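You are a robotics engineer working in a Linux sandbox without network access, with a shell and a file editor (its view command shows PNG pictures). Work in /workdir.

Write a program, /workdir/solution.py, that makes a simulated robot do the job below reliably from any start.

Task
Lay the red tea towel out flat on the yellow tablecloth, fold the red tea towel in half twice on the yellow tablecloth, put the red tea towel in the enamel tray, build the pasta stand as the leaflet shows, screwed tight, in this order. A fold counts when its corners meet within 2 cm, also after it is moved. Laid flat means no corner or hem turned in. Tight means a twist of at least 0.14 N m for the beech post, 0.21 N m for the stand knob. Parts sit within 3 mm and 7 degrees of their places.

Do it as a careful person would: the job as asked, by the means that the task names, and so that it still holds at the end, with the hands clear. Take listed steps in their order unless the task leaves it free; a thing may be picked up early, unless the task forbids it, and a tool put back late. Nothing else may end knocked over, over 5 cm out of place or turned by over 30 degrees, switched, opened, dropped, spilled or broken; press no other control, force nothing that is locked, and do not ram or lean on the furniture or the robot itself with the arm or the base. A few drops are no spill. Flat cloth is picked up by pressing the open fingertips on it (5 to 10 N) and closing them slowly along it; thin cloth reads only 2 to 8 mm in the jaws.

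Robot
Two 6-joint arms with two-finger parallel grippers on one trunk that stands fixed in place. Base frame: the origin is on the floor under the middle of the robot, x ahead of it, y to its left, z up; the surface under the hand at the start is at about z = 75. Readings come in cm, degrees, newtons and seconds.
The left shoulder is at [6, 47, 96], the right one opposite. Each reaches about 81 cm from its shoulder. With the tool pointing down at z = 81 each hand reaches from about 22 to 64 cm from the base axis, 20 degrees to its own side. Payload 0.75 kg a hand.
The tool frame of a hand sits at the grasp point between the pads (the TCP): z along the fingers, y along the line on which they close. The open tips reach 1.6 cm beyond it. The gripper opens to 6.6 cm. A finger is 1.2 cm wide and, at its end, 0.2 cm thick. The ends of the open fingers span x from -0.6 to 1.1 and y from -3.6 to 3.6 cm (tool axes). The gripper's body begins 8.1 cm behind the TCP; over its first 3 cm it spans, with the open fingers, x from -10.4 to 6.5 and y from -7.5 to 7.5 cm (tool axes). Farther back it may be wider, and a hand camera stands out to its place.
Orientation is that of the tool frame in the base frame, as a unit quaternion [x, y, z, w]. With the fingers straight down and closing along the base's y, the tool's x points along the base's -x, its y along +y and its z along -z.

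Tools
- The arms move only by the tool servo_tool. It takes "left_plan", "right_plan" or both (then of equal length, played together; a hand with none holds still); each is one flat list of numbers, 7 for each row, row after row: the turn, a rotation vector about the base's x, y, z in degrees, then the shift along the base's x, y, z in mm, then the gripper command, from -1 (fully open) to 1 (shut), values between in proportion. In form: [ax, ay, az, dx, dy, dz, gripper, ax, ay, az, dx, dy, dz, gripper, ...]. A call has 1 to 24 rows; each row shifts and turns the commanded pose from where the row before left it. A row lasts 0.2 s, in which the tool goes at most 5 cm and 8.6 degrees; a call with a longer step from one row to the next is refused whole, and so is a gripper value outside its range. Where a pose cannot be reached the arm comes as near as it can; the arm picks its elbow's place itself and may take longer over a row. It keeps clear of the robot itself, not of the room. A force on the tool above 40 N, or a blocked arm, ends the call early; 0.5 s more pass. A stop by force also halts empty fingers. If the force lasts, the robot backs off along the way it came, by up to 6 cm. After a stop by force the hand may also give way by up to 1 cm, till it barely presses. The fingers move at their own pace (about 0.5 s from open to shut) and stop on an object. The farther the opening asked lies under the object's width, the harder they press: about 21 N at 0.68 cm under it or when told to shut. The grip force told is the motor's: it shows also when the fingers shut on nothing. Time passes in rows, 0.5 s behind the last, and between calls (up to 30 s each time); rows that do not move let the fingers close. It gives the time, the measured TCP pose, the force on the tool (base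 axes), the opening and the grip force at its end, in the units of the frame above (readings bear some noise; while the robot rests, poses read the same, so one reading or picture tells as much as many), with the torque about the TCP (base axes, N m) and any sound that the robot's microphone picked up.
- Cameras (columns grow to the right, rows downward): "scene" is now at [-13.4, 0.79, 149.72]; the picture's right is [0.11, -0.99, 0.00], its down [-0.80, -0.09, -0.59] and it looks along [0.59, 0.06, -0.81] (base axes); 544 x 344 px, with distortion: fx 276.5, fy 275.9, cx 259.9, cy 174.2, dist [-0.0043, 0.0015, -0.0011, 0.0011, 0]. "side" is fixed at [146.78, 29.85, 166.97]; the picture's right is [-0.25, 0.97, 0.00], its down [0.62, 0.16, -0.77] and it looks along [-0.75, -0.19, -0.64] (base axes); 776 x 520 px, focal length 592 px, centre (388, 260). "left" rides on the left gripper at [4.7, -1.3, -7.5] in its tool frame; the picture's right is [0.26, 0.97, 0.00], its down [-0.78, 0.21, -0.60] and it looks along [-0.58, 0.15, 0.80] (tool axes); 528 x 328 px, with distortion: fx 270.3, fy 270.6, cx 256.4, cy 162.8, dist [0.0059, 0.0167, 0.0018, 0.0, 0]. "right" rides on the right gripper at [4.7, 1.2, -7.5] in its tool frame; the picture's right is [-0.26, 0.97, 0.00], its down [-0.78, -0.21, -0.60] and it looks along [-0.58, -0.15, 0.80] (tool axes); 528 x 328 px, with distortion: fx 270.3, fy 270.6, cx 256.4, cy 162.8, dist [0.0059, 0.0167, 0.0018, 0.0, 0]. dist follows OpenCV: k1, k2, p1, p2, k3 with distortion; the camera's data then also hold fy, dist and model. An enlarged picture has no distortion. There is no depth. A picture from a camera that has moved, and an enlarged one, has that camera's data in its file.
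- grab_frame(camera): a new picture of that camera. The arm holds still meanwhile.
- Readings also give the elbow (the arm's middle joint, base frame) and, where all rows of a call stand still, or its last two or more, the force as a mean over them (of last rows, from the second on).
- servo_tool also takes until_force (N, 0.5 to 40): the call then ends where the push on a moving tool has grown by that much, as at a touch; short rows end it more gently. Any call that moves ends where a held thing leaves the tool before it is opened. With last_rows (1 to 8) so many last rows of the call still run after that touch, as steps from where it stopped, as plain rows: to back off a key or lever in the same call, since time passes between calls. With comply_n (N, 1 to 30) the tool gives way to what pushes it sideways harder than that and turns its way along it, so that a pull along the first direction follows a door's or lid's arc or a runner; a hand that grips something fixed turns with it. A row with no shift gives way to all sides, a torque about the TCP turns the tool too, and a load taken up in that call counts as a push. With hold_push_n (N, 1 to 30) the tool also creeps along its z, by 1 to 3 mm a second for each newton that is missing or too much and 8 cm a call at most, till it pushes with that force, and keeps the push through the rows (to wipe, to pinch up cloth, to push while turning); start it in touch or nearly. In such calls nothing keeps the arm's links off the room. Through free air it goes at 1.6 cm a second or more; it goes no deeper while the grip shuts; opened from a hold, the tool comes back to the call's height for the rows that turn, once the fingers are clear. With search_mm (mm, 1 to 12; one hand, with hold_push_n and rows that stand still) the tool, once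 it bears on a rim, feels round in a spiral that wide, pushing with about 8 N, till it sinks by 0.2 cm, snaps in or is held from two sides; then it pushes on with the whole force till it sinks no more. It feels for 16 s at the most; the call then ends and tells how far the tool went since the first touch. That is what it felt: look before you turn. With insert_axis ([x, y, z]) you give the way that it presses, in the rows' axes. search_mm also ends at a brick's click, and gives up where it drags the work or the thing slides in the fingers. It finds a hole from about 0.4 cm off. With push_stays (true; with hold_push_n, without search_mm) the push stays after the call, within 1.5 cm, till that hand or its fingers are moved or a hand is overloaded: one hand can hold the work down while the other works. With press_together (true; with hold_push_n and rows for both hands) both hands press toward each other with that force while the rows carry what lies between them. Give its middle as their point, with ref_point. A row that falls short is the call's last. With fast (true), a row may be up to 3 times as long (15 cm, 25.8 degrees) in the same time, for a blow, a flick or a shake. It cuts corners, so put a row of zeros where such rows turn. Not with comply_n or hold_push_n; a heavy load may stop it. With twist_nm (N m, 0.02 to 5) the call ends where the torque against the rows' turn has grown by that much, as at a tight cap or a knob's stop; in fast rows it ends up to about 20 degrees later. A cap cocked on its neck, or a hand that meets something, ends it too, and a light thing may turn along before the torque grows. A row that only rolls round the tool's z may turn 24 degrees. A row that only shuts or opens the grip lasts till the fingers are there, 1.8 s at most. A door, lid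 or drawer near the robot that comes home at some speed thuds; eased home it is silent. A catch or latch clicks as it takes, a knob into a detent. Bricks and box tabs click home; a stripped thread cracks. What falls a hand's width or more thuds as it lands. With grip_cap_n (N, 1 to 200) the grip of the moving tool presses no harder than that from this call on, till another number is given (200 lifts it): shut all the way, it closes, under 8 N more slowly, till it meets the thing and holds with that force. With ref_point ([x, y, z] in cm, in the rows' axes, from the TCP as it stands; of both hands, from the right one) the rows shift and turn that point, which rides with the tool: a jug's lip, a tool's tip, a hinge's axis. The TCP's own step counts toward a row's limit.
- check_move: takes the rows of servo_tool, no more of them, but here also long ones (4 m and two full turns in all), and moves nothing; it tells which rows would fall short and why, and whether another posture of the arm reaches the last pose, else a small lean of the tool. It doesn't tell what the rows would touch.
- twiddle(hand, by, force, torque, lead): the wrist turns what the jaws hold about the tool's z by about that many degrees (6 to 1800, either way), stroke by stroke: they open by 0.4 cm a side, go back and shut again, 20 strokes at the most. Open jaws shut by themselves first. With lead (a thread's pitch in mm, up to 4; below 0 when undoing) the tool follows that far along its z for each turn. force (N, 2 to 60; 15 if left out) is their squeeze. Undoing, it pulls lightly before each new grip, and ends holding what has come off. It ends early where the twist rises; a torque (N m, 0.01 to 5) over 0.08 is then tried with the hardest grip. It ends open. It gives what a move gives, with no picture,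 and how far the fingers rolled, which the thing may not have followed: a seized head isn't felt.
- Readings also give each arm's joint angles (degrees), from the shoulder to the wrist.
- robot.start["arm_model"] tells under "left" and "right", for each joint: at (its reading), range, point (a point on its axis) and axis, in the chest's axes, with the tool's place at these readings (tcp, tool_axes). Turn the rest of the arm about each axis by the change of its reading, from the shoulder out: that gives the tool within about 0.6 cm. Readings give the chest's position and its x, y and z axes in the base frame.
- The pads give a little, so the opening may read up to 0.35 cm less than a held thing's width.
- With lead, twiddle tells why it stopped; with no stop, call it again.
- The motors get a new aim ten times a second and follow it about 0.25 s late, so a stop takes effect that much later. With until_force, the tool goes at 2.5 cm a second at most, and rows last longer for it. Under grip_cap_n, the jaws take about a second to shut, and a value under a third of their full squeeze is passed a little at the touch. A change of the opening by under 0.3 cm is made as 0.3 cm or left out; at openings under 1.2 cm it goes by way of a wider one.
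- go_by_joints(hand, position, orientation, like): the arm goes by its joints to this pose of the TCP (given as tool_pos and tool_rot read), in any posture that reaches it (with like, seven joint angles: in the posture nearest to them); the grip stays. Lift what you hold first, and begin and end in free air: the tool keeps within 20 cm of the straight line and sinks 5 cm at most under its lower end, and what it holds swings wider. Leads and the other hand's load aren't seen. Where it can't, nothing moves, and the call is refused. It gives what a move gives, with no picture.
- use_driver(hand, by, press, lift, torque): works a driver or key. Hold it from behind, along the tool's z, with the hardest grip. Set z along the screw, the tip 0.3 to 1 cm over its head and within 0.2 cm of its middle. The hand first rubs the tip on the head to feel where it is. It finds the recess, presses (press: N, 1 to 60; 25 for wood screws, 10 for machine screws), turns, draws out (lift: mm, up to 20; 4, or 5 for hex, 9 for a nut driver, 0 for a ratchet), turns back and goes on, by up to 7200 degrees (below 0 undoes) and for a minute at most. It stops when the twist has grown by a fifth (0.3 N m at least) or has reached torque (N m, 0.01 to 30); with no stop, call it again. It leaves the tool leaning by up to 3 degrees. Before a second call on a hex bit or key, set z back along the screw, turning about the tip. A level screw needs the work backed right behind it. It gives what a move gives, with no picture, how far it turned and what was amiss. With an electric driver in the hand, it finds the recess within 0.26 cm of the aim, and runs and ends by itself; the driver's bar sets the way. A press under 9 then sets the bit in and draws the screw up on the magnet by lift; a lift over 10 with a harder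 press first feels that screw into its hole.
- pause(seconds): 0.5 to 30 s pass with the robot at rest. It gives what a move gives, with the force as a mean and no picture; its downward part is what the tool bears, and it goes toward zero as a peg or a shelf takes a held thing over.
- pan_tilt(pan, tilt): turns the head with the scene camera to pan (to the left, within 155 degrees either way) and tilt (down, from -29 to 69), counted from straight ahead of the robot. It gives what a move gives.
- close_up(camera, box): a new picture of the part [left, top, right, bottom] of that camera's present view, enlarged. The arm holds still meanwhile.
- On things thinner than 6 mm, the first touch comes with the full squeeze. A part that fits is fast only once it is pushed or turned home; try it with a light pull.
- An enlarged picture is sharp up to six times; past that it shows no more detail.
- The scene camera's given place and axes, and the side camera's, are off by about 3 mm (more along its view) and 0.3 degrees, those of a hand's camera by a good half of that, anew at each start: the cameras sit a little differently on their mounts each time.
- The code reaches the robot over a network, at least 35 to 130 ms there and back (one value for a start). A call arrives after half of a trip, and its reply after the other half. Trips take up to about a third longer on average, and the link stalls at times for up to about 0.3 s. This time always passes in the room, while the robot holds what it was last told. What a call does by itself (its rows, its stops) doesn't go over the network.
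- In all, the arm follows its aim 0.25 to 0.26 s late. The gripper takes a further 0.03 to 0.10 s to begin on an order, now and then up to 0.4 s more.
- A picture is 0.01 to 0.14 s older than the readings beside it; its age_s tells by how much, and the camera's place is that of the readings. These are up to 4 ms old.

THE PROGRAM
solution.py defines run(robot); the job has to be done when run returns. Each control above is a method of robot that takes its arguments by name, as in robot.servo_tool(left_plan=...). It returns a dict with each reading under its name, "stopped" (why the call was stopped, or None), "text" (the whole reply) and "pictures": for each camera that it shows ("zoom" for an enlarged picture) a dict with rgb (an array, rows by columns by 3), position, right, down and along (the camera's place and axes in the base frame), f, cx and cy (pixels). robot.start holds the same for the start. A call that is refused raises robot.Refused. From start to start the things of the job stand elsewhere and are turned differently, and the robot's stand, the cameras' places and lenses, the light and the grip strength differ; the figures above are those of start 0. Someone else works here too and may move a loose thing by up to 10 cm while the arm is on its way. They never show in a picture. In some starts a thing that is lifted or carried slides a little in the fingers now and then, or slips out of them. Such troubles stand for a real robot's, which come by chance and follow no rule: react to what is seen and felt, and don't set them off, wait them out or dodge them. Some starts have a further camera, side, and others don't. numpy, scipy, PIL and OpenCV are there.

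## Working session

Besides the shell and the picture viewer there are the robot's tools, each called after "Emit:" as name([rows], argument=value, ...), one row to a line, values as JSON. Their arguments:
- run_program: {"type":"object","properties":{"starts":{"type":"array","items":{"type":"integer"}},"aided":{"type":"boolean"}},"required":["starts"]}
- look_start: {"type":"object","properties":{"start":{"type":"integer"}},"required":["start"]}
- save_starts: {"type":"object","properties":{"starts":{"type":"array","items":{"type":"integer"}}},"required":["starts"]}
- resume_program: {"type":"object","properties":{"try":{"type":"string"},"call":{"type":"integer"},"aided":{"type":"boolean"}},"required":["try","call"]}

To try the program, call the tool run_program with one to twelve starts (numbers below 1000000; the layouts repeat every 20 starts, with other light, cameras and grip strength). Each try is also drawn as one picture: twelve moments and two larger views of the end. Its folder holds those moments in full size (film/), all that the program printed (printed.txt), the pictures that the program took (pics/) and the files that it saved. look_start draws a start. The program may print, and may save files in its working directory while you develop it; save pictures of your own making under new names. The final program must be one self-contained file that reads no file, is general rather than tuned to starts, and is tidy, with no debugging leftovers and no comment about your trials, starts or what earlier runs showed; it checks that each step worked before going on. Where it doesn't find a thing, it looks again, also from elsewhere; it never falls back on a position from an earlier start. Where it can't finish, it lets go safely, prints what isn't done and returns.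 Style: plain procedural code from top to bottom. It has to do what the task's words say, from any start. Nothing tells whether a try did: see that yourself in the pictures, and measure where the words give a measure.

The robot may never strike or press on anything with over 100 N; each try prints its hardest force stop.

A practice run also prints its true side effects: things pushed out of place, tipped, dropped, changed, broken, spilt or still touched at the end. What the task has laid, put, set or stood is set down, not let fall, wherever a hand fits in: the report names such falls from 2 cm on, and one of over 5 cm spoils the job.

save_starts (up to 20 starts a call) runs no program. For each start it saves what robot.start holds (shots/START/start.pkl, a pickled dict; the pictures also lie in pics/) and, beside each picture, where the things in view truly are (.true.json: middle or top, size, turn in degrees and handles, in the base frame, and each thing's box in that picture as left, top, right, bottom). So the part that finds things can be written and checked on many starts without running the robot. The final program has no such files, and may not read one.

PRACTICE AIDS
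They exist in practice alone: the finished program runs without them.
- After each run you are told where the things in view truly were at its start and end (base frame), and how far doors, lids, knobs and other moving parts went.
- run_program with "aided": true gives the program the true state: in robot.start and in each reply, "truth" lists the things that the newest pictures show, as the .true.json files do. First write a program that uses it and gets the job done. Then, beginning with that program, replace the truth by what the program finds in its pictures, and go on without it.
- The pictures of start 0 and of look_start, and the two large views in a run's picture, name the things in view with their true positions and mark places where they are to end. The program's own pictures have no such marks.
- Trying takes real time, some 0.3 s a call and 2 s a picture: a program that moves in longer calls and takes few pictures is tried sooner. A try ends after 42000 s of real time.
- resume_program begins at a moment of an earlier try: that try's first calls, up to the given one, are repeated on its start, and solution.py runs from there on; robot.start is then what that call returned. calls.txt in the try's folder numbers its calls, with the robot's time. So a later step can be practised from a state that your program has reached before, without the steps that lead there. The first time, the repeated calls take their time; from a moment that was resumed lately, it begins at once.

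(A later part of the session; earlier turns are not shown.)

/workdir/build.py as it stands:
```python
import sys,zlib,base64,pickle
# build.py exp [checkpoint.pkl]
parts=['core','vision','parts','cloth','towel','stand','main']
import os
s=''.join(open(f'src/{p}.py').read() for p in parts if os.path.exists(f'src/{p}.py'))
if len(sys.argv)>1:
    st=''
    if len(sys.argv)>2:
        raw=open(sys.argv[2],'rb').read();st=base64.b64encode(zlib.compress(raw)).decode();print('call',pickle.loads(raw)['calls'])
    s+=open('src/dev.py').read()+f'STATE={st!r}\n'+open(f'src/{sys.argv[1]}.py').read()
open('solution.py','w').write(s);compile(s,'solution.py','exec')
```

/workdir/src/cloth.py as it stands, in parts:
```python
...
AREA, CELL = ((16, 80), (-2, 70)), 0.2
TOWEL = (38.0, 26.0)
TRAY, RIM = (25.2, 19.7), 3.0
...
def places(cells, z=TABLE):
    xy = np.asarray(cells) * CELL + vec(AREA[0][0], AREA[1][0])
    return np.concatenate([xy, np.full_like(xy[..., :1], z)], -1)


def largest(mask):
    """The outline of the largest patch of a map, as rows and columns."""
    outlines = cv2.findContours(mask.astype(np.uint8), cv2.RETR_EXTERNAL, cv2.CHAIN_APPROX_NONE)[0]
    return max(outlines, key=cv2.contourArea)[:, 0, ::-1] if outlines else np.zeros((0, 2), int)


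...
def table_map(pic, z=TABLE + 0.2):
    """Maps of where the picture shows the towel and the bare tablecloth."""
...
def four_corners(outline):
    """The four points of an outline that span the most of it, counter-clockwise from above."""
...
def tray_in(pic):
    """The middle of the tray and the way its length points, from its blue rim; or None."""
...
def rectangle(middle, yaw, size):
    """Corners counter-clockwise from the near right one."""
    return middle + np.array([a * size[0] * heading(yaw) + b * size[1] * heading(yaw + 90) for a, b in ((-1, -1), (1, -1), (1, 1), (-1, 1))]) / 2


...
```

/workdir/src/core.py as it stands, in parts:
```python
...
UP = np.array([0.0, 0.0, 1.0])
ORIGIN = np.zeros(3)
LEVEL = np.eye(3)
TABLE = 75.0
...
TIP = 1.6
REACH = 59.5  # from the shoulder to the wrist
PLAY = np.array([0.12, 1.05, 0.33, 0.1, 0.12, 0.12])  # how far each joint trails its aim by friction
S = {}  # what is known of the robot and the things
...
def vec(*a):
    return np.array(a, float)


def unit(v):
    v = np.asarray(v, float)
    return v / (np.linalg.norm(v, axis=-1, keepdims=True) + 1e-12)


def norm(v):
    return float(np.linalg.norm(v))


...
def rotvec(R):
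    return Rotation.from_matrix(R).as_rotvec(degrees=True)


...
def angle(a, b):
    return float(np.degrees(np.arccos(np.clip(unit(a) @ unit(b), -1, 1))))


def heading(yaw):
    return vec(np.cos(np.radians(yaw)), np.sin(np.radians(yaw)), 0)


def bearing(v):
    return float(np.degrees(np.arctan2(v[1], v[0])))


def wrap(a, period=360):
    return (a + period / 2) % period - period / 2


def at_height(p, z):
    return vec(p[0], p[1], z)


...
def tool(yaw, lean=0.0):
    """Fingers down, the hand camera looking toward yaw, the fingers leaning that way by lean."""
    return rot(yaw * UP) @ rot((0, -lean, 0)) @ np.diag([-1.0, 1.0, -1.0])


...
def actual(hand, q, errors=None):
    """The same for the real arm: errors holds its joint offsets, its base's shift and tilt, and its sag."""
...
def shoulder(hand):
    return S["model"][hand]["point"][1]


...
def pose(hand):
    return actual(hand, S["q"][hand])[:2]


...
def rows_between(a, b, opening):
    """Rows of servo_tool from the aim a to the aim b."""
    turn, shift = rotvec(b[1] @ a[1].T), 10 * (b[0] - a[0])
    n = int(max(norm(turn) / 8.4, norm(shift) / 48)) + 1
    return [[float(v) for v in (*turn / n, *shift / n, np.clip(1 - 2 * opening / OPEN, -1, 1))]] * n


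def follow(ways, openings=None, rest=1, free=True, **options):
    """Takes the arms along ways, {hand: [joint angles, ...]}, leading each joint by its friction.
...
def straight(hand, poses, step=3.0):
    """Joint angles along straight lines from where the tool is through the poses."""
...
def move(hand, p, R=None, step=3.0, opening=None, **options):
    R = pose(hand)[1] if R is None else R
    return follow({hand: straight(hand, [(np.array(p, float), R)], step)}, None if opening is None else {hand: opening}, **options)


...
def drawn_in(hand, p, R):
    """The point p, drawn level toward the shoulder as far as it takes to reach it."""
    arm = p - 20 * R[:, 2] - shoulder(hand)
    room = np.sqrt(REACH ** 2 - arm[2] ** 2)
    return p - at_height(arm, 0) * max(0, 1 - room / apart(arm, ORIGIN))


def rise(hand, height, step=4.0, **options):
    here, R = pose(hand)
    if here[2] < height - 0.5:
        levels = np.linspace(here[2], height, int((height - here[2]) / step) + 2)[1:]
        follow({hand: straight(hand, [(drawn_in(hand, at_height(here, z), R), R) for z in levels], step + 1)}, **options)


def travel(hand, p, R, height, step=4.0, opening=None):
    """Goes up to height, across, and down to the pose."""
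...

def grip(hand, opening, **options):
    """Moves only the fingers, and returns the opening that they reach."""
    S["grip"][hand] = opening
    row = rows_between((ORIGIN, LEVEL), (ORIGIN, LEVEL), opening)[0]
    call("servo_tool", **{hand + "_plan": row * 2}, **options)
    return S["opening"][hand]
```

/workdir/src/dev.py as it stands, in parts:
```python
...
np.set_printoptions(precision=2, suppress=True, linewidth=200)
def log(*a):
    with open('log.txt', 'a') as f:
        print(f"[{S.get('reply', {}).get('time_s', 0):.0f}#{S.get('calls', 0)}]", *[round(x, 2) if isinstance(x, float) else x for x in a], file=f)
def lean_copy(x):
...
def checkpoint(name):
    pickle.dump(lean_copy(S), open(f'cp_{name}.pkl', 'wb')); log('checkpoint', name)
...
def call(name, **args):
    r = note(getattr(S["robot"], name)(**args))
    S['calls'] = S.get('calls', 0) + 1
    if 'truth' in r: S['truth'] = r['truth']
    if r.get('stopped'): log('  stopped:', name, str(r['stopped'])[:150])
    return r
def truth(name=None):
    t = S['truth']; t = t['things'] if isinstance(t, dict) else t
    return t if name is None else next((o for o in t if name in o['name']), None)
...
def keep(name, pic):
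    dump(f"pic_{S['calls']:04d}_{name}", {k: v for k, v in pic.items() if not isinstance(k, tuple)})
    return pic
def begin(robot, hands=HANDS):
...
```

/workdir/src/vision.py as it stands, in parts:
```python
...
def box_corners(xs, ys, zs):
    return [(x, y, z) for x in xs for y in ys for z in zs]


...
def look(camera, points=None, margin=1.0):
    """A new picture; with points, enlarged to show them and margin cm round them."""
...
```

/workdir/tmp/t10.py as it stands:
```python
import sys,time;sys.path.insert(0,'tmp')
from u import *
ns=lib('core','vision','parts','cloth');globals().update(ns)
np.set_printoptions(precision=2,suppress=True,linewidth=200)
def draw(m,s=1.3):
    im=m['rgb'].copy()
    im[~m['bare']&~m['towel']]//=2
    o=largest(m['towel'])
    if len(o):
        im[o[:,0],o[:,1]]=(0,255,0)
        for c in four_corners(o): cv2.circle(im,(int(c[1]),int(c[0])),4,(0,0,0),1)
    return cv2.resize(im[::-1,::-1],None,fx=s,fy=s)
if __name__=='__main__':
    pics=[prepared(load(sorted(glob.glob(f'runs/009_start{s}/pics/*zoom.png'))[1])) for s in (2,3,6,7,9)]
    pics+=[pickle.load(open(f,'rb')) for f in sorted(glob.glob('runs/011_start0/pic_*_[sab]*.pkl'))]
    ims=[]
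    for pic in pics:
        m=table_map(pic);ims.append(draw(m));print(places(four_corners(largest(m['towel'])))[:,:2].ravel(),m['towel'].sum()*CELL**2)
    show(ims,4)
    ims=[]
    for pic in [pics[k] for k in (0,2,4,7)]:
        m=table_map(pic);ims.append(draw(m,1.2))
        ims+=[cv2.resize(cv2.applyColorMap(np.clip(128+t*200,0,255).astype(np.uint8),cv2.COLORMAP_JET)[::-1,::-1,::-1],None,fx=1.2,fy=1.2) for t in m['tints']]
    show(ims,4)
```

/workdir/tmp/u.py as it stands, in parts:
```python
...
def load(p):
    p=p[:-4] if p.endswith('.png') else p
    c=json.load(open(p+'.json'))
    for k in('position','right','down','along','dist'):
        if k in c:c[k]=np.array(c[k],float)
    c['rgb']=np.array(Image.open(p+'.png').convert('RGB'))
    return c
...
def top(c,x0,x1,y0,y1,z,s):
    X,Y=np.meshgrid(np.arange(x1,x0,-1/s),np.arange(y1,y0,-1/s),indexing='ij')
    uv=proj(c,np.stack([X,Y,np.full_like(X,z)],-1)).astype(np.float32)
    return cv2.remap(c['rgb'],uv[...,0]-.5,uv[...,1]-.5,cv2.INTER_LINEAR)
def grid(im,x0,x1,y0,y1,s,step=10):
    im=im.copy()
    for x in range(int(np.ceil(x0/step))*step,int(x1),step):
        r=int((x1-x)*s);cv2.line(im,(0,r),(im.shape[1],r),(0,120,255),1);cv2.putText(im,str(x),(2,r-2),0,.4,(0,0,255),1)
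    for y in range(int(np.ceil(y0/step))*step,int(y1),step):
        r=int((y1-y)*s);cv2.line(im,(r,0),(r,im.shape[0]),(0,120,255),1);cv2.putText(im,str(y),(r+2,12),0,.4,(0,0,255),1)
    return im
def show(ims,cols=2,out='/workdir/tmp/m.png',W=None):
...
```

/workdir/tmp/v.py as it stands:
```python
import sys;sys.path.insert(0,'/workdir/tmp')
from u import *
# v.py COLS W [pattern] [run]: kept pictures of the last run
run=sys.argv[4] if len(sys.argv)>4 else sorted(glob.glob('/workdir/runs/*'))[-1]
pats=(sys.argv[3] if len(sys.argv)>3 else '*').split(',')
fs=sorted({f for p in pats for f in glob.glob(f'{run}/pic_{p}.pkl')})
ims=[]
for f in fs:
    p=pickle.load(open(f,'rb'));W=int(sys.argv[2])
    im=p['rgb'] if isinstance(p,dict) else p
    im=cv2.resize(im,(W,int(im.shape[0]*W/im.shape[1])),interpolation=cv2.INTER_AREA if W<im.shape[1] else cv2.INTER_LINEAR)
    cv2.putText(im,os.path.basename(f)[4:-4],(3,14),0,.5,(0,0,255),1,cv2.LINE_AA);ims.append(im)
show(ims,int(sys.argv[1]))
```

View /workdir/tmp/m.png

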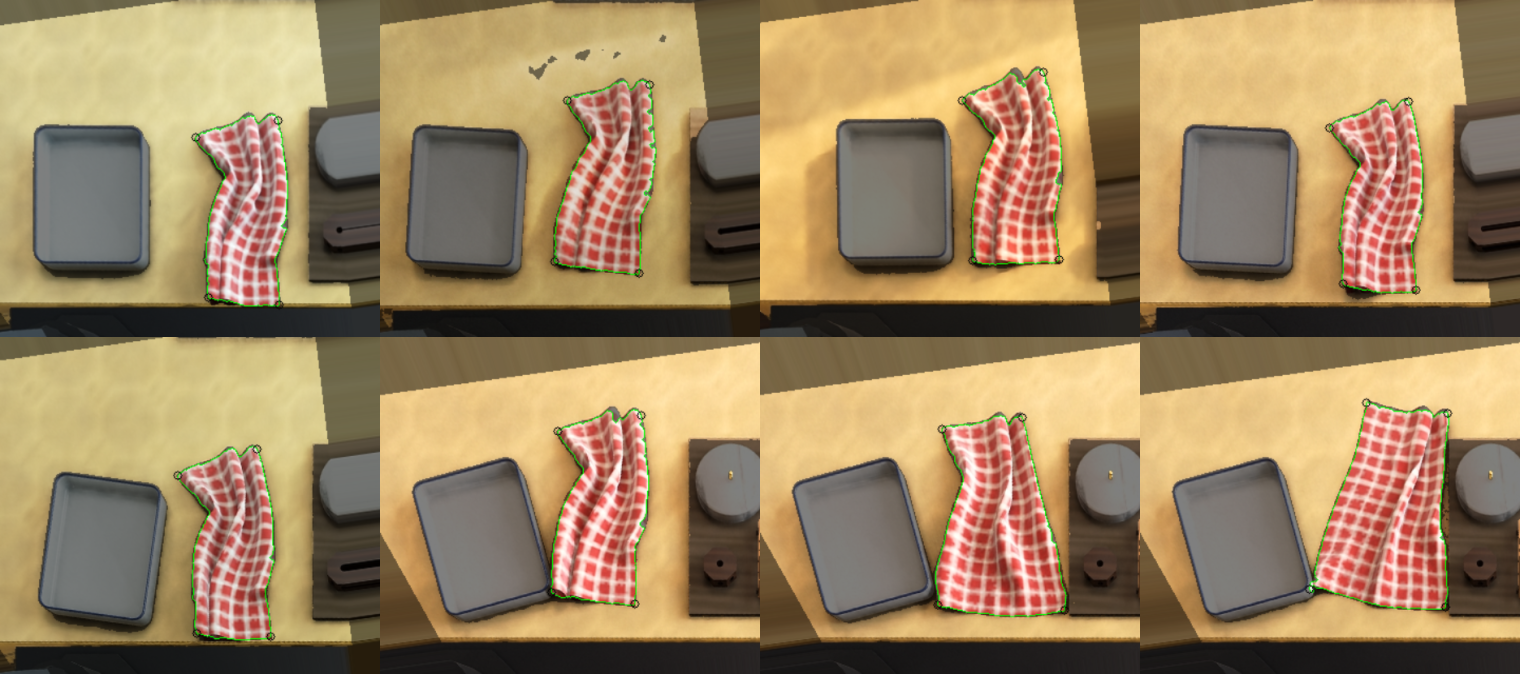

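```bash
cd /workdir && sed -i 's/^TRAY, RIM = .*/TRAY, RIM = (24.6, 19.1), 2.9/' src/cloth.py && python3 - <<'E'
s=open('src/core.py').read()
s=s.replace('''def grip(hand''','''def reach(hand, p, R=None, within=0.4, step=3.0, **options):
    """Moves straight to a pose, and moves on if the soft joints leave the tool short of it."""
    R = pose(hand)[1] if R is None else R
    for _ in range(3):
        reply = move(hand, p, R, step, **options)
        if reply["stopped"] or norm(pose(hand)[0] - p) < within:
            break
    return reply


def still(openings):
    """Rows in which only the fingers move."""
    return sum((rows_between((ORIGIN, LEVEL), (ORIGIN, LEVEL), opening)[0] for opening in openings), [])


def pushed(hand, way):
    """Notes that the joints are loaded by a push of the tool along way."""
    torque = actual(hand, S["q"][hand])[2][:3].T @ unit(way)
    S["slack"][hand] = PLAY * np.clip(torque / 0.1, -1, 1)


def grip(hand''')
s=s.replace('''    row = rows_between((ORIGIN, LEVEL), (ORIGIN, LEVEL), opening)[0]
    call("servo_tool", **{hand + "_plan": row * 2}, **options)''','''    call("servo_tool", **{hand + "_plan": still([opening] * 2)}, **options)''')
open('src/core.py','w').write(s)
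s=open('src/dev.py').read()
s=s.replace('''#{S.get('calls', 0)}]"''','''#{S.get('calls', 0)} {time.time()-T0:.0f}]"''').replace('def log(','T0 = time.time()\ndef log(')
open('src/dev.py','w').write(s)
E
cat > src/towel.py <<'E'


# ---------------------------------------------------------------- handling the towel

def leaning(hand, p, yaw, spare=1.0):
    """A tool pose at p with the fingers down; where it is too far for that, leaning away from the shoulder."""
    out = bearing(p - shoulder(hand))
    for lean in range(0, 62, 2):
        R = tool(out + wrap(yaw - out, 180) * max(0, 1 - lean / 25), lean)
        if norm(p - 20 * R[:, 2] - shoulder(hand)) < REACH - spare:
            break
    return R


def pinch(hand, p, R, width=3.0, push=7):
    """Pinches the cloth at p, and tells the thickness in the jaws."""
    travel(hand, at_height(p, TABLE + 6), R, TABLE + 9, opening=width)
    reach(hand, at_height(p, TABLE + 2.4), R, 0.5, 2.0)
    call("servo_tool", **{hand + "_plan": still([width] * 7 + list(np.linspace(width, 0, 10)) + [0, 0])}, hold_push_n=push)
    S["grip"][hand] = 0
    pushed(hand, R[:, 2])
    return S["opening"][hand]


def let_go(hand, width=2.5, height=TABLE + 9):
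    grip(hand, width)
    rise(hand, height, rest=0)


def aside(hand="left"):
    """Takes a hand just out of the scene camera's view of the towel."""
    side = np.sign(shoulder(hand)[1])
    travel(hand, shoulder(hand) + vec(27, 14 * side, -3), tool(25 * side), TABLE + 9, step=4.7)


def see_towel(z=TABLE + 0.2):
    pic = look("scene", box_corners((21, 68), (5, 56), (TABLE,)))
    m = table_map(pic, z)
    m["outline"] = largest(m["towel"])
    m["corners"], m["pic"] = places(four_corners(m["outline"])), pic
    return m


def matched(corners, goal):
    """The corners in the order in which they lie nearest to those of goal."""
    return min((np.roll(corners, k, 0) for k in range(4)), key=lambda c: ((c - goal) ** 2).sum())


def move_tray(tray, goal):
    """Slides the tray by its outer wall."""
    (p0, R0), (p1, R1) = ((at_height(c + heading(yaw + 90) * TRAY[1] / 2, TABLE + RIM + 0.2), tool(yaw)) for c, yaw in (tray, goal))
    travel("left", p0 + 4 * UP, R0, TABLE + 10, opening=4)
    reach("left", p0, R0, step=1.5)
    grip("left", 0)
    reach("left", p1 + 0.2 * UP, R1, step=0.8)
    let_go("left", 4, TABLE + 10)
E
cat > src/e2.py <<'E'

def tw(name):
    m = see_towel(); keep(name, m['pic'])
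    t = truth('tea towel'); log(name, t and (np.array(t['own_corners'])[:, :2].ravel(), t['lies_open'], t['top_z']), 'seen', m['corners'][:, :2].ravel(), m['towel'].sum() * CELL ** 2)
    return m
def drag(c, goal, inward, up=2.0, inset=1.5, yaw=None):
    p = c + inset * inward
    yaw = bearing(inward) + 90 if yaw is None else yaw
    R = leaning('left', at_height(p, TABLE + 3), yaw)
    o = pinch('left', p, R); p = pose('left')[0]
    q = at_height(goal + inset * inward, TABLE + 2.6)
    R1 = leaning('left', q, bearing(-R[:, 0]))
    mid = [(drawn_in('left', at_height(p + (q - p) * f, TABLE + TIP + h), R), R) for f, h in ((0.0, min(up, 2)), (0.3, up))]
    follow({'left': straight('left', mid + [(q, R1)], 1.5)})
    log('drag', o, S['opening']['left'], p, pose('left')[0] - q, angle(R[:, 2], -UP))
    let_go('left'); aside()
def run(robot):
    begin(robot)
    m = tw('start'); tray = tray_in(m['pic']); log(tray)
    move_tray(tray, (tray[0] + vec(0, 2.5, 0), tray[1] - 10)); aside()
    m = tw('tray'); log(tray_in(m['pic']))
    mid = vec(43.5, 25.2, TABLE); goal = rectangle(mid, 0, TOWEL)
    for k in (0, 2, 1, 3, 2, 0, 1, 3):
        c = matched(m['corners'], goal)
        if norm(c[k] - goal[k]) < 1.2: continue
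        inward = unit(unit(c[k - 1] - c[k]) + unit(c[k - 3] - c[k]))
        drag(c[k], goal[k], inward, up=2 if k != 1 else 6)
        m = tw(f'd{k}'); checkpoint(str(S['calls']))
E
python3 build.py e2 runs/011_start0/cp_cal.pkl
```

```text
call 52
```

Emit:
resume_program(try="011_start0", call=52, aided=true)

```text
start 0: the program ran to its end; ended at 326 s after 100 calls; force stops 0; side effects: none; picture: runs/012_start0/film.png
truly, at the start (base frame, cm): red tea towel middle [46.5, 27.4, 76.0], its own corners [[29.7, 34.5, 75.1], [28.4, 21.3, 75.1], [63.8, 21.8, 75.1], [61.5, 36.3, 75.1]], 51% lying open; yellow tablecloth top [58.6, 16.1, 75.0], turned -90.0 degrees; towel tray top [39.6, 48.6, 75.4], turned -75.0 degrees; marble foot middle [50.1, 3.1, 77.6], turned -90.0 degrees; walnut hub middle [34.6, 5.1, 77.0], turned -90.0 degrees; brass washer middle [49.1, -12.9, 76.9], turned -90.0 degrees; drying rod middle [36.1, -2.4, 77.1], turned -90.0 degrees; drying rod middle [36.1, -6.2, 77.1], turned -90.0 degrees; drying rod middle [36.1, -10.0, 77.1], turned -90.0 degrees; drying rod middle [36.1, -13.8, 77.1], turned -90.0 degrees; drying rod middle [36.1, -17.6, 77.1], turned -90.0 degrees; drying rod middle [36.1, -21.4, 77.1], turned -90.0 degrees; drying rod middle [36.1, -25.2, 77.1], turned -90.0 degrees; drying rod middle [36.1, -29.0, 77.1], turned -90.0 degrees; beech post middle [55.6, -17.8, 77.7], turned 0.0 degrees; stand knob middle [49.1, -20.9, 77.4], turned -90.0 degrees
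truly, at the end (base frame, cm): red tea towel middle [41.2, 25.2, 75.2], its own corners [[22.7, 34.7, 75.1], [23.0, 12.1, 75.1], [60.1, 12.0, 75.3], [58.3, 39.0, 75.1]], 98% lying open; yellow tablecloth top [58.6, 16.1, 75.0], turned -90.0 degrees; towel tray top [39.7, 50.6, 75.4], turned -85.0 degrees; marble foot middle [50.1, 3.1, 77.6], turned -90.0 degrees; walnut hub middle [34.6, 5.1, 77.0], turned -90.0 degrees; brass washer middle [49.1, -12.9, 76.9], turned -90.0 degrees; drying rod middle [36.1, -2.4, 77.1], turned -90.0 degrees; drying rod middle [36.1, -6.2, 77.1], turned -90.0 degrees; drying rod middle [36.1, -10.0, 77.1], turned -90.0 degrees; drying rod middle [36.1, -13.8, 77.1], turned -90.0 degrees; drying rod middle [36.1, -17.6, 77.1], turned -90.0 degrees; drying rod middle [36.1, -21.4, 77.1], turned -90.0 degrees; drying rod middle [36.1, -25.2, 77.1], turned -90.0 degrees; drying rod middle [36.1, -29.0, 77.1], turned -90.0 degrees; beech post middle [55.6, -17.7, 77.7], turned 0.0 degrees; stand knob middle [49.1, -20.9, 77.4], turned -90.0 degrees
```

```bash
cd /workdir && cat $(ls -d runs/* | tail -1)/log.txt | grep -v checkp; python3 tmp/v.py 4 450
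```

```text
[122#53 166] start (array([29.7, 34.5, 28.4, 21.3, 63.8, 21.8, 61.5, 36.3]), 0.51, 78.5) seen [62.  36.2 31.6 37.4 29.2 21.6 65.  20.4] 533.72
[122#53 166] (array([39.9 , 48.88, 75.  ]), np.float64(15.461210250854492))
[137#64 190] tray (array([30.2, 34.4, 28.4, 21.3, 63.8, 21.8, 61.6, 36.3]), 0.52, 78.6) seen [62.  36.2 31.6 38.  29.2 21.6 65.  20.4] 544.08
[137#64 191] (array([40.11, 50.91, 75.  ]), np.float64(5.440337657928467))
[157#69 236] drag 0.22 0.18 [30.28 22.54 76.62] [ 0.09  0.12 -0.13] 0.0
[164#74 246] d0 (array([25. , 32.8, 24. , 11. , 59.4, 20.2, 61.6, 32.3]), 0.73, 78.0) seen [61.6 32.6 26.4 35.6 24.4 11.6 60.8 17.8] 739.36
[183#79 290] drag 0.0 0.0 [60.81 31.31 76.89] [-0.47  0.08 -0.76] 0.0
[189#84 297] d2 (array([25.7, 32.5, 24. , 11.7, 59.6, 20.2, 62.1, 32.4]), 0.74, 77.9) seen [62.2 32.8 26.8 35.8 24.6 12.2 60.6 17.8] 753.52
[207#91 347] drag 0.22 0.22 [59.76 19.17 77.11] [-0.04 -0.02 -0.42] 10.0
[216#97 362] d1 (array([28.5, 31.5, 27.8, 11.5, 64. , 13.3, 65.1, 32.8]), 0.8, 77.4) seen [28.6 12.  64.  11.8 65.  33.2 30.  34. ] 807.4
[231#103 407] drag 0.32 0.25 [31.64 32.52 76.68] [ 0.38 -0.27  0.39] 0.0
[236#107 419] d3 (array([22.1, 36.2, 21.7, 15.3, 57.4, 11.8, 58.7, 38.5]), 0.9, 76.9) seen [58.6 38.8 23.8 39.4 22.  15.6 57.6 12.4] 913.56
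[251#114 461] drag 0.25 0.25 [58.04 37.38 76.88] [ 0.11  0.33 -0.24] 0.0
[259#120 473] d2 (array([26.9, 36.4, 23.4, 18.2, 59.9, 11.3, 63.3, 38.1]), 0.93, 77.2) seen [60.2 11.8 63.4 38.4 28.6 40.6 24.2 18.6] 952.8
[278#126 528] drag 0.22 0.22 [25.79 18.99 76.63] [ 0.33 -0.19 -0.09] 0.0
[285#131 539] d0 (array([22.7, 34.5, 23.4, 11.5, 60.5, 11.5, 59.4, 38.6]), 0.97, 76.8) seen [59.6 38.8 23.8 36.4 24.4 11.6 60.8 11.8] 982.08
[299#136 580] drag 0.0 0.0 [59.8  12.05 77.04] [ 0.33  0.28 -0.33] 18.0
[307#142 597] d1 (array([22.7, 34.5, 23.4, 11.5, 60.4, 11.3, 59.4, 38.5]), 0.96, 76.8) seen [24.4 11.6 60.6 11.6 59.6 38.6 23.8 36.2] 980.24
[318#147 628]   stopped: servo_tool stopped in row 16 (left hand): the held thing left the tool; the commanded pose is now the measured one
[320#148 635] drag 0.36 0.0 [25.   34.87 76.7 ] [ 0.34 -0.21  0.28] 0.0
[326#152 645] d3 (array([22.7, 34.7, 23. , 12.1, 60.1, 12. , 58.3, 39. ]), 0.98, 76.8) seen [23.6 12.4 60.2 12.4 58.4 39.2 23.6 36.4] 968.72
```

View /workdir/tmp/m.png

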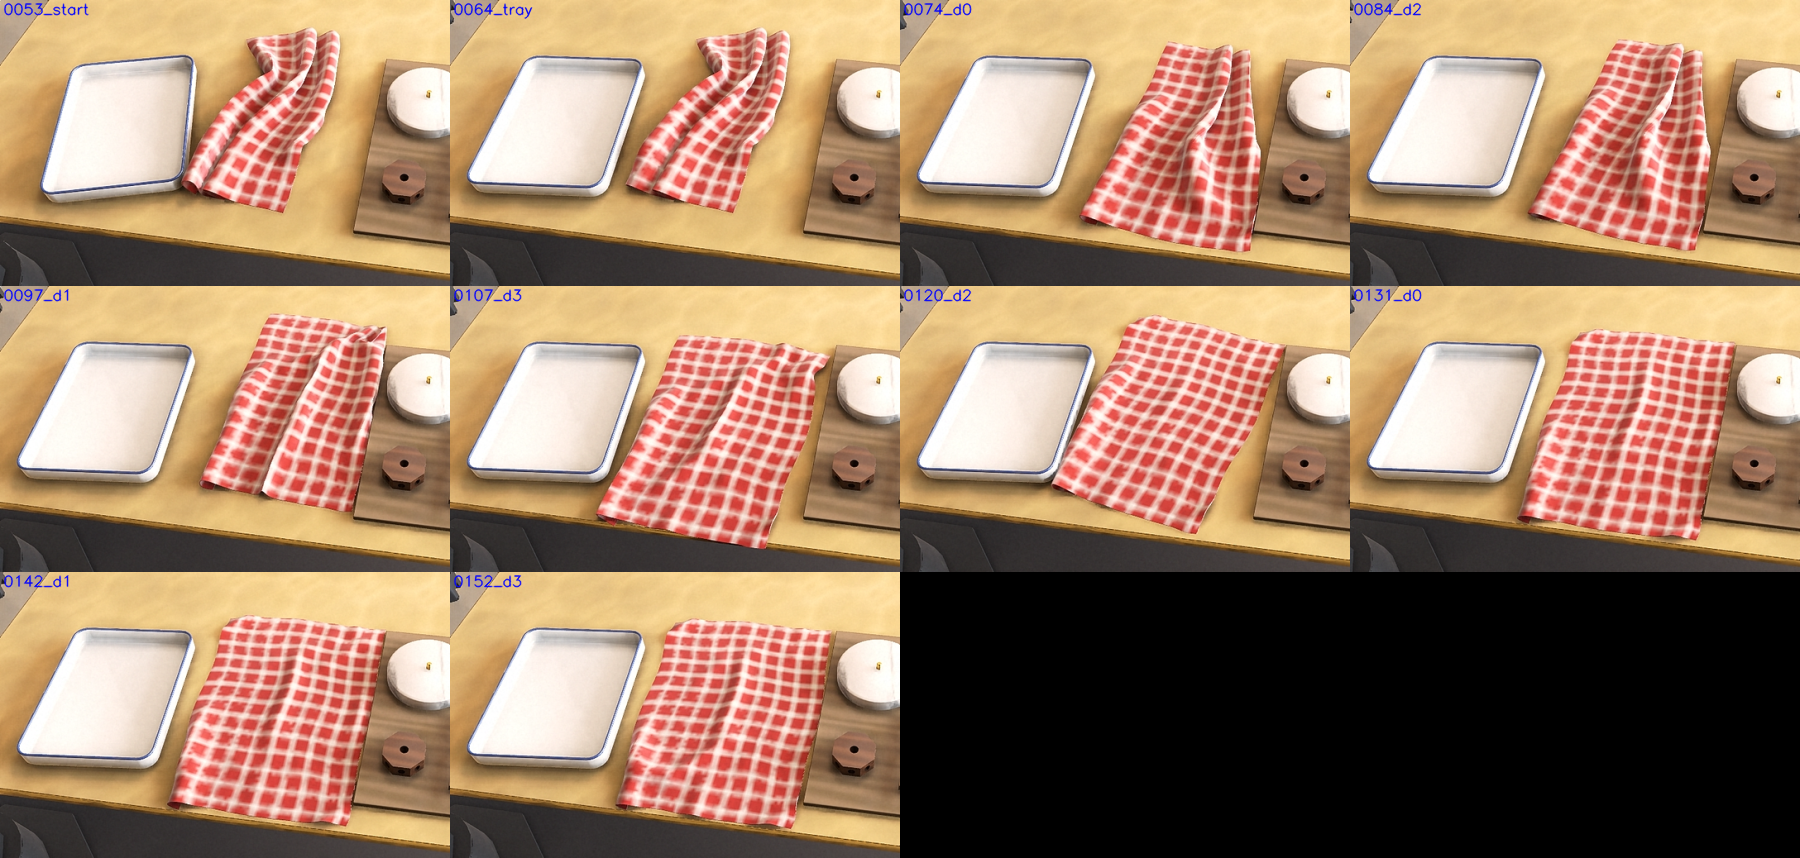

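```bash
cd /workdir && cat > tmp/t12.py <<'E'
from t10 import *
ims=[]
for f in ('runs/012_start0/pic_0120_d2.pkl','runs/012_start0/pic_0152_d3.pkl','runs/011_start0/pic_0083_b.pkl'):
    pic=pickle.load(open(f,'rb'))
    ims.append(grid(top(pic,20,69,8,44,75.2,17),20,69,8,44,17))
show(ims,3)
E
python3 tmp/t12.py
```

```text
(no output)
```

View /workdir/tmp/m.png

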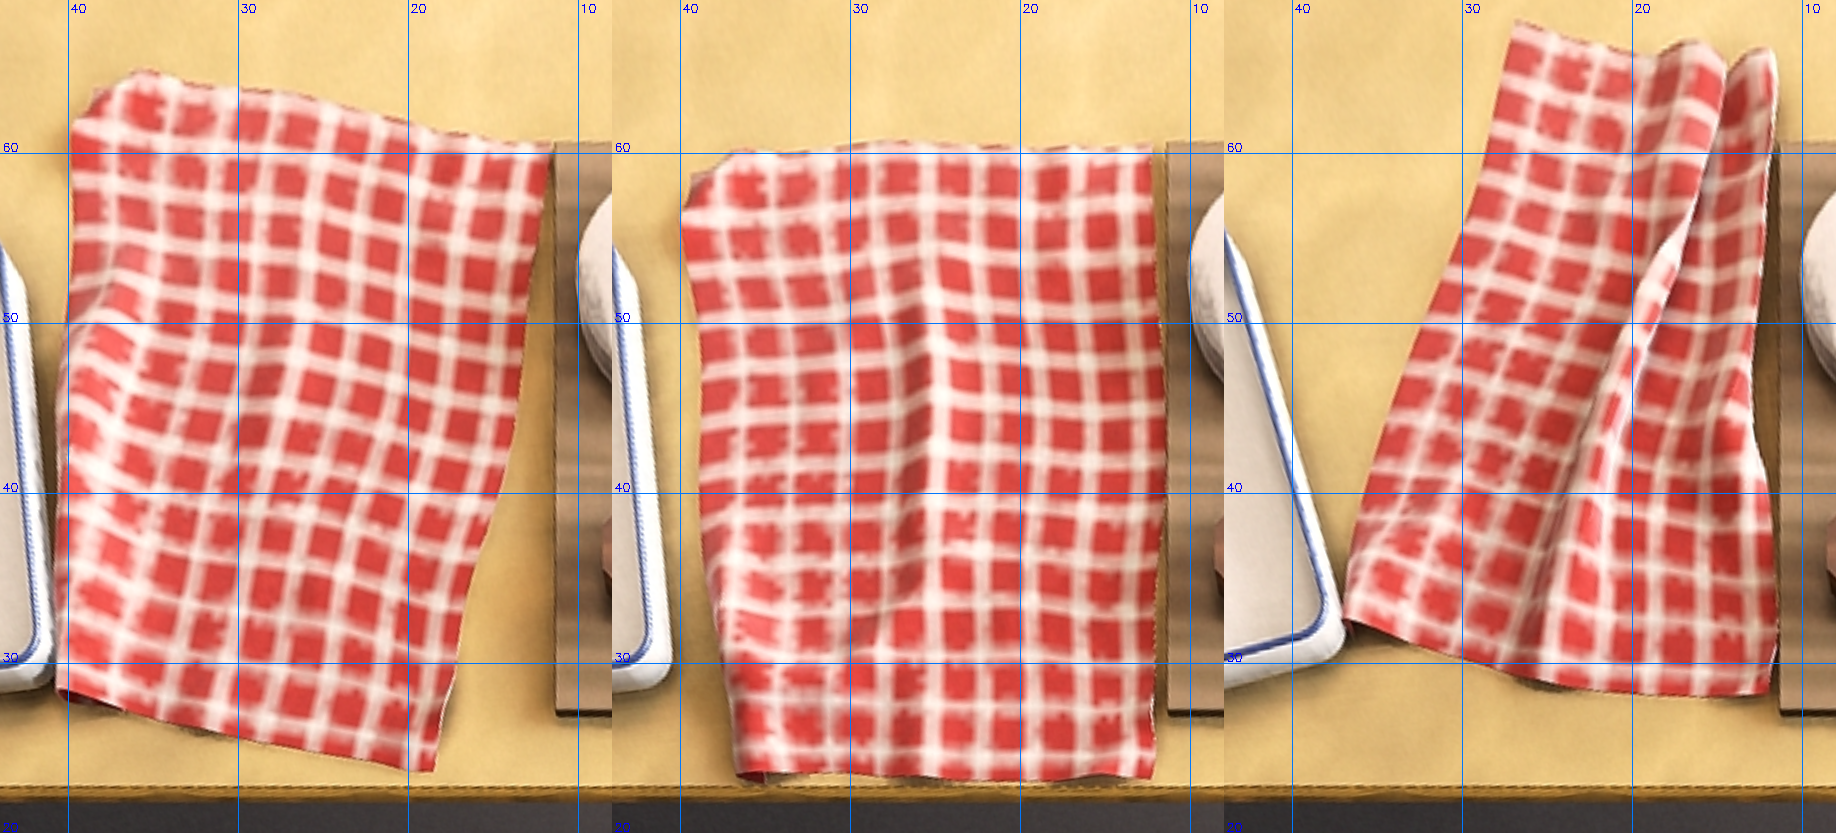

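```bash
cd /workdir && sed -i 's/^TOWEL = .*/TOWEL = (37.0, 27.5)/' src/cloth.py && cat > src/x.py <<'E'
OFF = vec(0.4, 0.25, 0)
def tc():
    t = truth('tea towel'); return np.array(t['own_corners'])[[1, 2, 3, 0]] + OFF
def tw(name):
    m = see_towel(); keep(name, m['pic'])
    t = truth('tea towel'); log(name, t and (tc().ravel(), t['lies_open'], t['top_z']), 'seen', m['corners'][:, :2].ravel().round(1), m['towel'].sum() * CELL ** 2)
    return m
def spread(hand, width, push=2.5):
    p, R = pose(hand)
    reach(hand, at_height(p, TABLE + 2.1), R, 0.5, 1.5)
    call('servo_tool', **{hand + '_plan': still([0] * 4 + list(np.linspace(0.6, width, 6)))}, hold_push_n=push)
    S['grip'][hand] = width; pushed(hand, R[:, 2])
E
cat src/x.py > src/e3.py; cat >> src/e3.py <<'E'
def run(robot):
    begin(robot)
    m = tw('start'); tray = tray_in(m['pic'])
    move_tray(tray, (tray[0] + vec(0, 6, 0), 0))
    R = tool(0); p = vec(28, 31, 0)
    log('unturn', pinch('left', p, R, 4))
    follow({'left': straight('left', [(vec(28, 28, 83), R)], 1.5)}); tw('up')
    follow({'left': straight('left', [(vec(28, 25.5, 77.8), R), (vec(28.5, 33.5, 77.8), R)], 1.5)})
    spread('left', 4); rise('left', 84); aside(); tw('unturned')
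    R = tool(90); log('pull', pinch('left', vec(56, 25.5, 0), R, 4))
    reach('left', vec(59.5, 27, 77.6), R, step=1.5); spread('left', 4); rise('left', 84); aside(); tw('pulled')
    checkpoint('pulled')
    for k, width, inset, push, turn in ((2, 3, 1.7, 7, 0), (2, 4.5, 1.2, 7, 0), (2, 4.5, 3, 7, 0), (2, 3, 2.2, 7, 90), (3, 4.5, 1.2, 7, 0), (3, 3, 1.7, 7, 0), (3, 4, 1.5, 7, 45), (0, 4, 1.5, 7, -45), (0, 2.5, 2.2, 9, 0), (1, 4, 2, 7, 0)):
        c = tc(); inward = unit(unit(c[k - 1] - c[k]) + unit(c[k - 3] - c[k]))
        p = c[k] + inset * inward; R = leaning('left', at_height(p, 78), bearing(inward) + 90 + turn)
        o = pinch('left', p, R, width, push); p1, R1 = pose('left')
        reach('left', p1 + 2.5 * UP, R, 0.6); keep(f'h{k}', look('left')); p2 = pose('left')[0]
        rel = R.T @ (tc()[k] - p2); o2 = S['opening']['left']
        spread('left', width); rise('left', 81); look('left')
        log(k, width, inset, push, turn, 'open', o, o2, 'z', p1[2], 'tilt', rotvec(R.T @ R1), 'corner in tool', rel, 'moved', tc()[k] - c[k])
    aside(); tw('end')
E
ls runs/012_start0/*.pkl | grep cp_ | tr '\n' ' '; python3 build.py e3 runs/012_start0/cp_152.pkl
```

```text
runs/012_start0/cp_107.pkl runs/012_start0/cp_120.pkl runs/012_start0/cp_131.pkl runs/012_start0/cp_142.pkl runs/012_start0/cp_152.pkl runs/012_start0/cp_74.pkl runs/012_start0/cp_84.pkl runs/012_start0/cp_97.pkl call 152
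```

Emit:
resume_program(try="012_start0", call=152, aided=true)

```text
start 0: the program ran to its end; ended at 623 s after 163 calls; force stops 0; side effects: towel tray was pushed out of place; picture: runs/013_start0/film.png
truly, at the start (base frame, cm): red tea towel middle [46.5, 27.4, 76.0], its own corners [[29.7, 34.5, 75.1], [28.4, 21.3, 75.1], [63.8, 21.8, 75.1], [61.5, 36.3, 75.1]], 51% lying open; yellow tablecloth top [58.6, 16.1, 75.0], turned -90.0 degrees; towel tray top [39.6, 48.6, 75.4], turned -75.0 degrees; marble foot middle [50.1, 3.1, 77.6], turned -90.0 degrees; walnut hub middle [34.6, 5.1, 77.0], turned -90.0 degrees; brass washer middle [49.1, -12.9, 76.9], turned -90.0 degrees; drying rod middle [36.1, -2.4, 77.1], turned -90.0 degrees; drying rod middle [36.1, -6.2, 77.1], turned -90.0 degrees; drying rod middle [36.1, -10.0, 77.1], turned -90.0 degrees; drying rod middle [36.1, -13.8, 77.1], turned -90.0 degrees; drying rod middle [36.1, -17.6, 77.1], turned -90.0 degrees; drying rod middle [36.1, -21.4, 77.1], turned -90.0 degrees; drying rod middle [36.1, -25.2, 77.1], turned -90.0 degrees; drying rod middle [36.1, -29.0, 77.1], turned -90.0 degrees; beech post middle [55.6, -17.8, 77.7], turned 0.0 degrees; stand knob middle [49.1, -20.9, 77.4], turned -90.0 degrees
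truly, at the end (base frame, cm): red tea towel middle [45.8, 29.8, 75.2], its own corners [[26.0, 43.5, 75.1], [27.6, 16.7, 75.1], [65.1, 17.7, 75.5], [63.5, 43.4, 75.1]], 99% lying open; yellow tablecloth top [58.6, 16.1, 75.0], turned -90.0 degrees; towel tray top [39.7, 56.6, 75.4], turned -90.0 degrees; marble foot middle [50.1, 3.1, 77.6], turned -90.0 degrees; walnut hub middle [34.6, 5.1, 77.0], turned -90.0 degrees; brass washer middle [49.1, -12.9, 76.9], turned -90.0 degrees; drying rod middle [36.1, -2.4, 77.1], turned -90.0 degrees; drying rod middle [36.1, -6.2, 77.1], turned -90.0 degrees; drying rod middle [36.1, -10.0, 77.1], turned -90.0 degrees; drying rod middle [36.1, -13.8, 77.1], turned -90.0 degrees; drying rod middle [36.1, -17.6, 77.1], turned -90.0 degrees; drying rod middle [36.1, -21.4, 77.1], turned -90.0 degrees; drying rod middle [36.1, -25.2, 77.1], turned -90.0 degrees; drying rod middle [36.1, -29.0, 77.1], turned -90.0 degrees; beech post middle [55.6, -17.7, 77.7], turned 0.0 degrees; stand knob middle [49.1, -20.9, 77.4], turned -90.0 degrees
```

```bash
cd /workdir && cat $(ls -d runs/* | tail -1)/log.txt | grep -v checkp; python3 tmp/v.py 5 360
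```

```text
[326#153 515] start (array([23.4 , 12.35, 75.1 , 60.5 , 12.25, 75.3 , 58.7 , 39.25, 75.1 , 23.1 , 34.95, 75.1 ]), 0.98, 76.8) seen [23.6 12.4 60.2 12.4 58.4 39.2 23.6 36.4] 970.88
[353#167 588] unturn 0.25
[355#169 599] up (array([22.5 , 14.25, 75.1 , 59.9 , 12.25, 75.2 , 56.5 , 39.35, 75.1 , 21.5 , 29.15, 79.4 ]), 0.83, 83.1) seen [57.8 34.6 27.4 32.4 22.8 14.2 59.6 12.4] 639.16
[372#175 705] unturned (array([22.3 , 15.95, 75.1 , 59.6 , 12.15, 75.3 , 57.6 , 39.35, 75.1 , 21.6 , 34.85, 74.7 ]), 0.89, 77.3) seen [22.6 15.8 59.4 12.4 57.4 39.2 22.2 35.2] 888.84
[390#181 770] pull 0.32
[406#190 822] pulled (array([27.5 , 15.55, 75.1 , 64.9 , 13.65, 75.1 , 62.6 , 40.15, 75.1 , 25.8 , 35.45, 75.1 ]), 0.89, 77.3) seen [28.  15.4 64.6 13.8 62.4 40.  26.2 35.4] 892.0
[425#202 893] 2 3 1.7 7 0 open 0.25 0.22 z 76.91 tilt [-0.44 -0.91  0.31] corner in tool [0.13 0.4  2.72] moved [0.7 0.7 0. ]
[446#217 967] 2 4.5 1.2 7 0 open 0.22 0.22 z 76.96 tilt [-1.41 -2.3   0.1 ] corner in tool [0.48 0.2  2.33] moved [1.7 1.2 0. ]
[468#230 1055] 2 4.5 3 7 0 open 0.32 0.29 z 76.94 tilt [-0.64 -0.79  0.27] corner in tool [-0.29  0.46  2.91] moved [1.3 0.2 0. ]
[486#241 1104] 2 3 2.2 7 90 open 0.0 0.0 z 77.02 tilt [ 0.99 -0.71 -0.06] corner in tool [-2.44  0.95  4.39] moved [0.1 1.4 0. ]
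[512#253 1176] 3 4.5 1.2 7 0 open 0.47 0.14 z 76.63 tilt [ 2.03 -0.91  0.24] corner in tool [ 0.61 -0.1  -0.01] moved [-0.3  0.7  0. ]
[530#265 1226] 3 3 1.7 7 0 open 0.0 0.0 z 76.68 tilt [ 1.49 -0.88 -0.15] corner in tool [0.26 3.45 4.15] moved [-1.3  1.5  0. ]
[550#276 1282] 3 4 1.5 7 45 open 0.18 0.14 z 76.65 tilt [-0.11 -0.23  0.37] corner in tool [ 1.96 -1.08  3.09] moved [0.4 1.2 0. ]
[576#288 1368] 0 4 1.5 7 -45 open 0.5 0.22 z 76.63 tilt [-1.25 -1.54  0.1 ] corner in tool [-0.19 -0.06  1.22] moved [ 0.9 -1.6  0. ]
[594#299 1437] 0 2.5 2.2 9 0 open 0.25 0.22 z 76.6 tilt [-0.09 -0.39 -0.02] corner in tool [ 0.07 -0.52  2.59] moved [-0.5 -0.3  0. ]
[618#311 1541] 1 4 2 7 0 open 0.32 0.29 z 77.06 tilt [-0.39 -0.29 -0.29] corner in tool [-0.8  -0.21  2.31] moved [ 0.8 -0.4  0.2]
[623#315 1555] end (array([28.  , 16.95, 75.1 , 65.5 , 17.95, 75.5 , 63.9 , 43.65, 75.1 , 26.4 , 43.75, 75.1 ]), 0.99, 76.5) seen [28.4 17.  65.4 18.  63.4 43.8 27.  43.8] 1003.44
```

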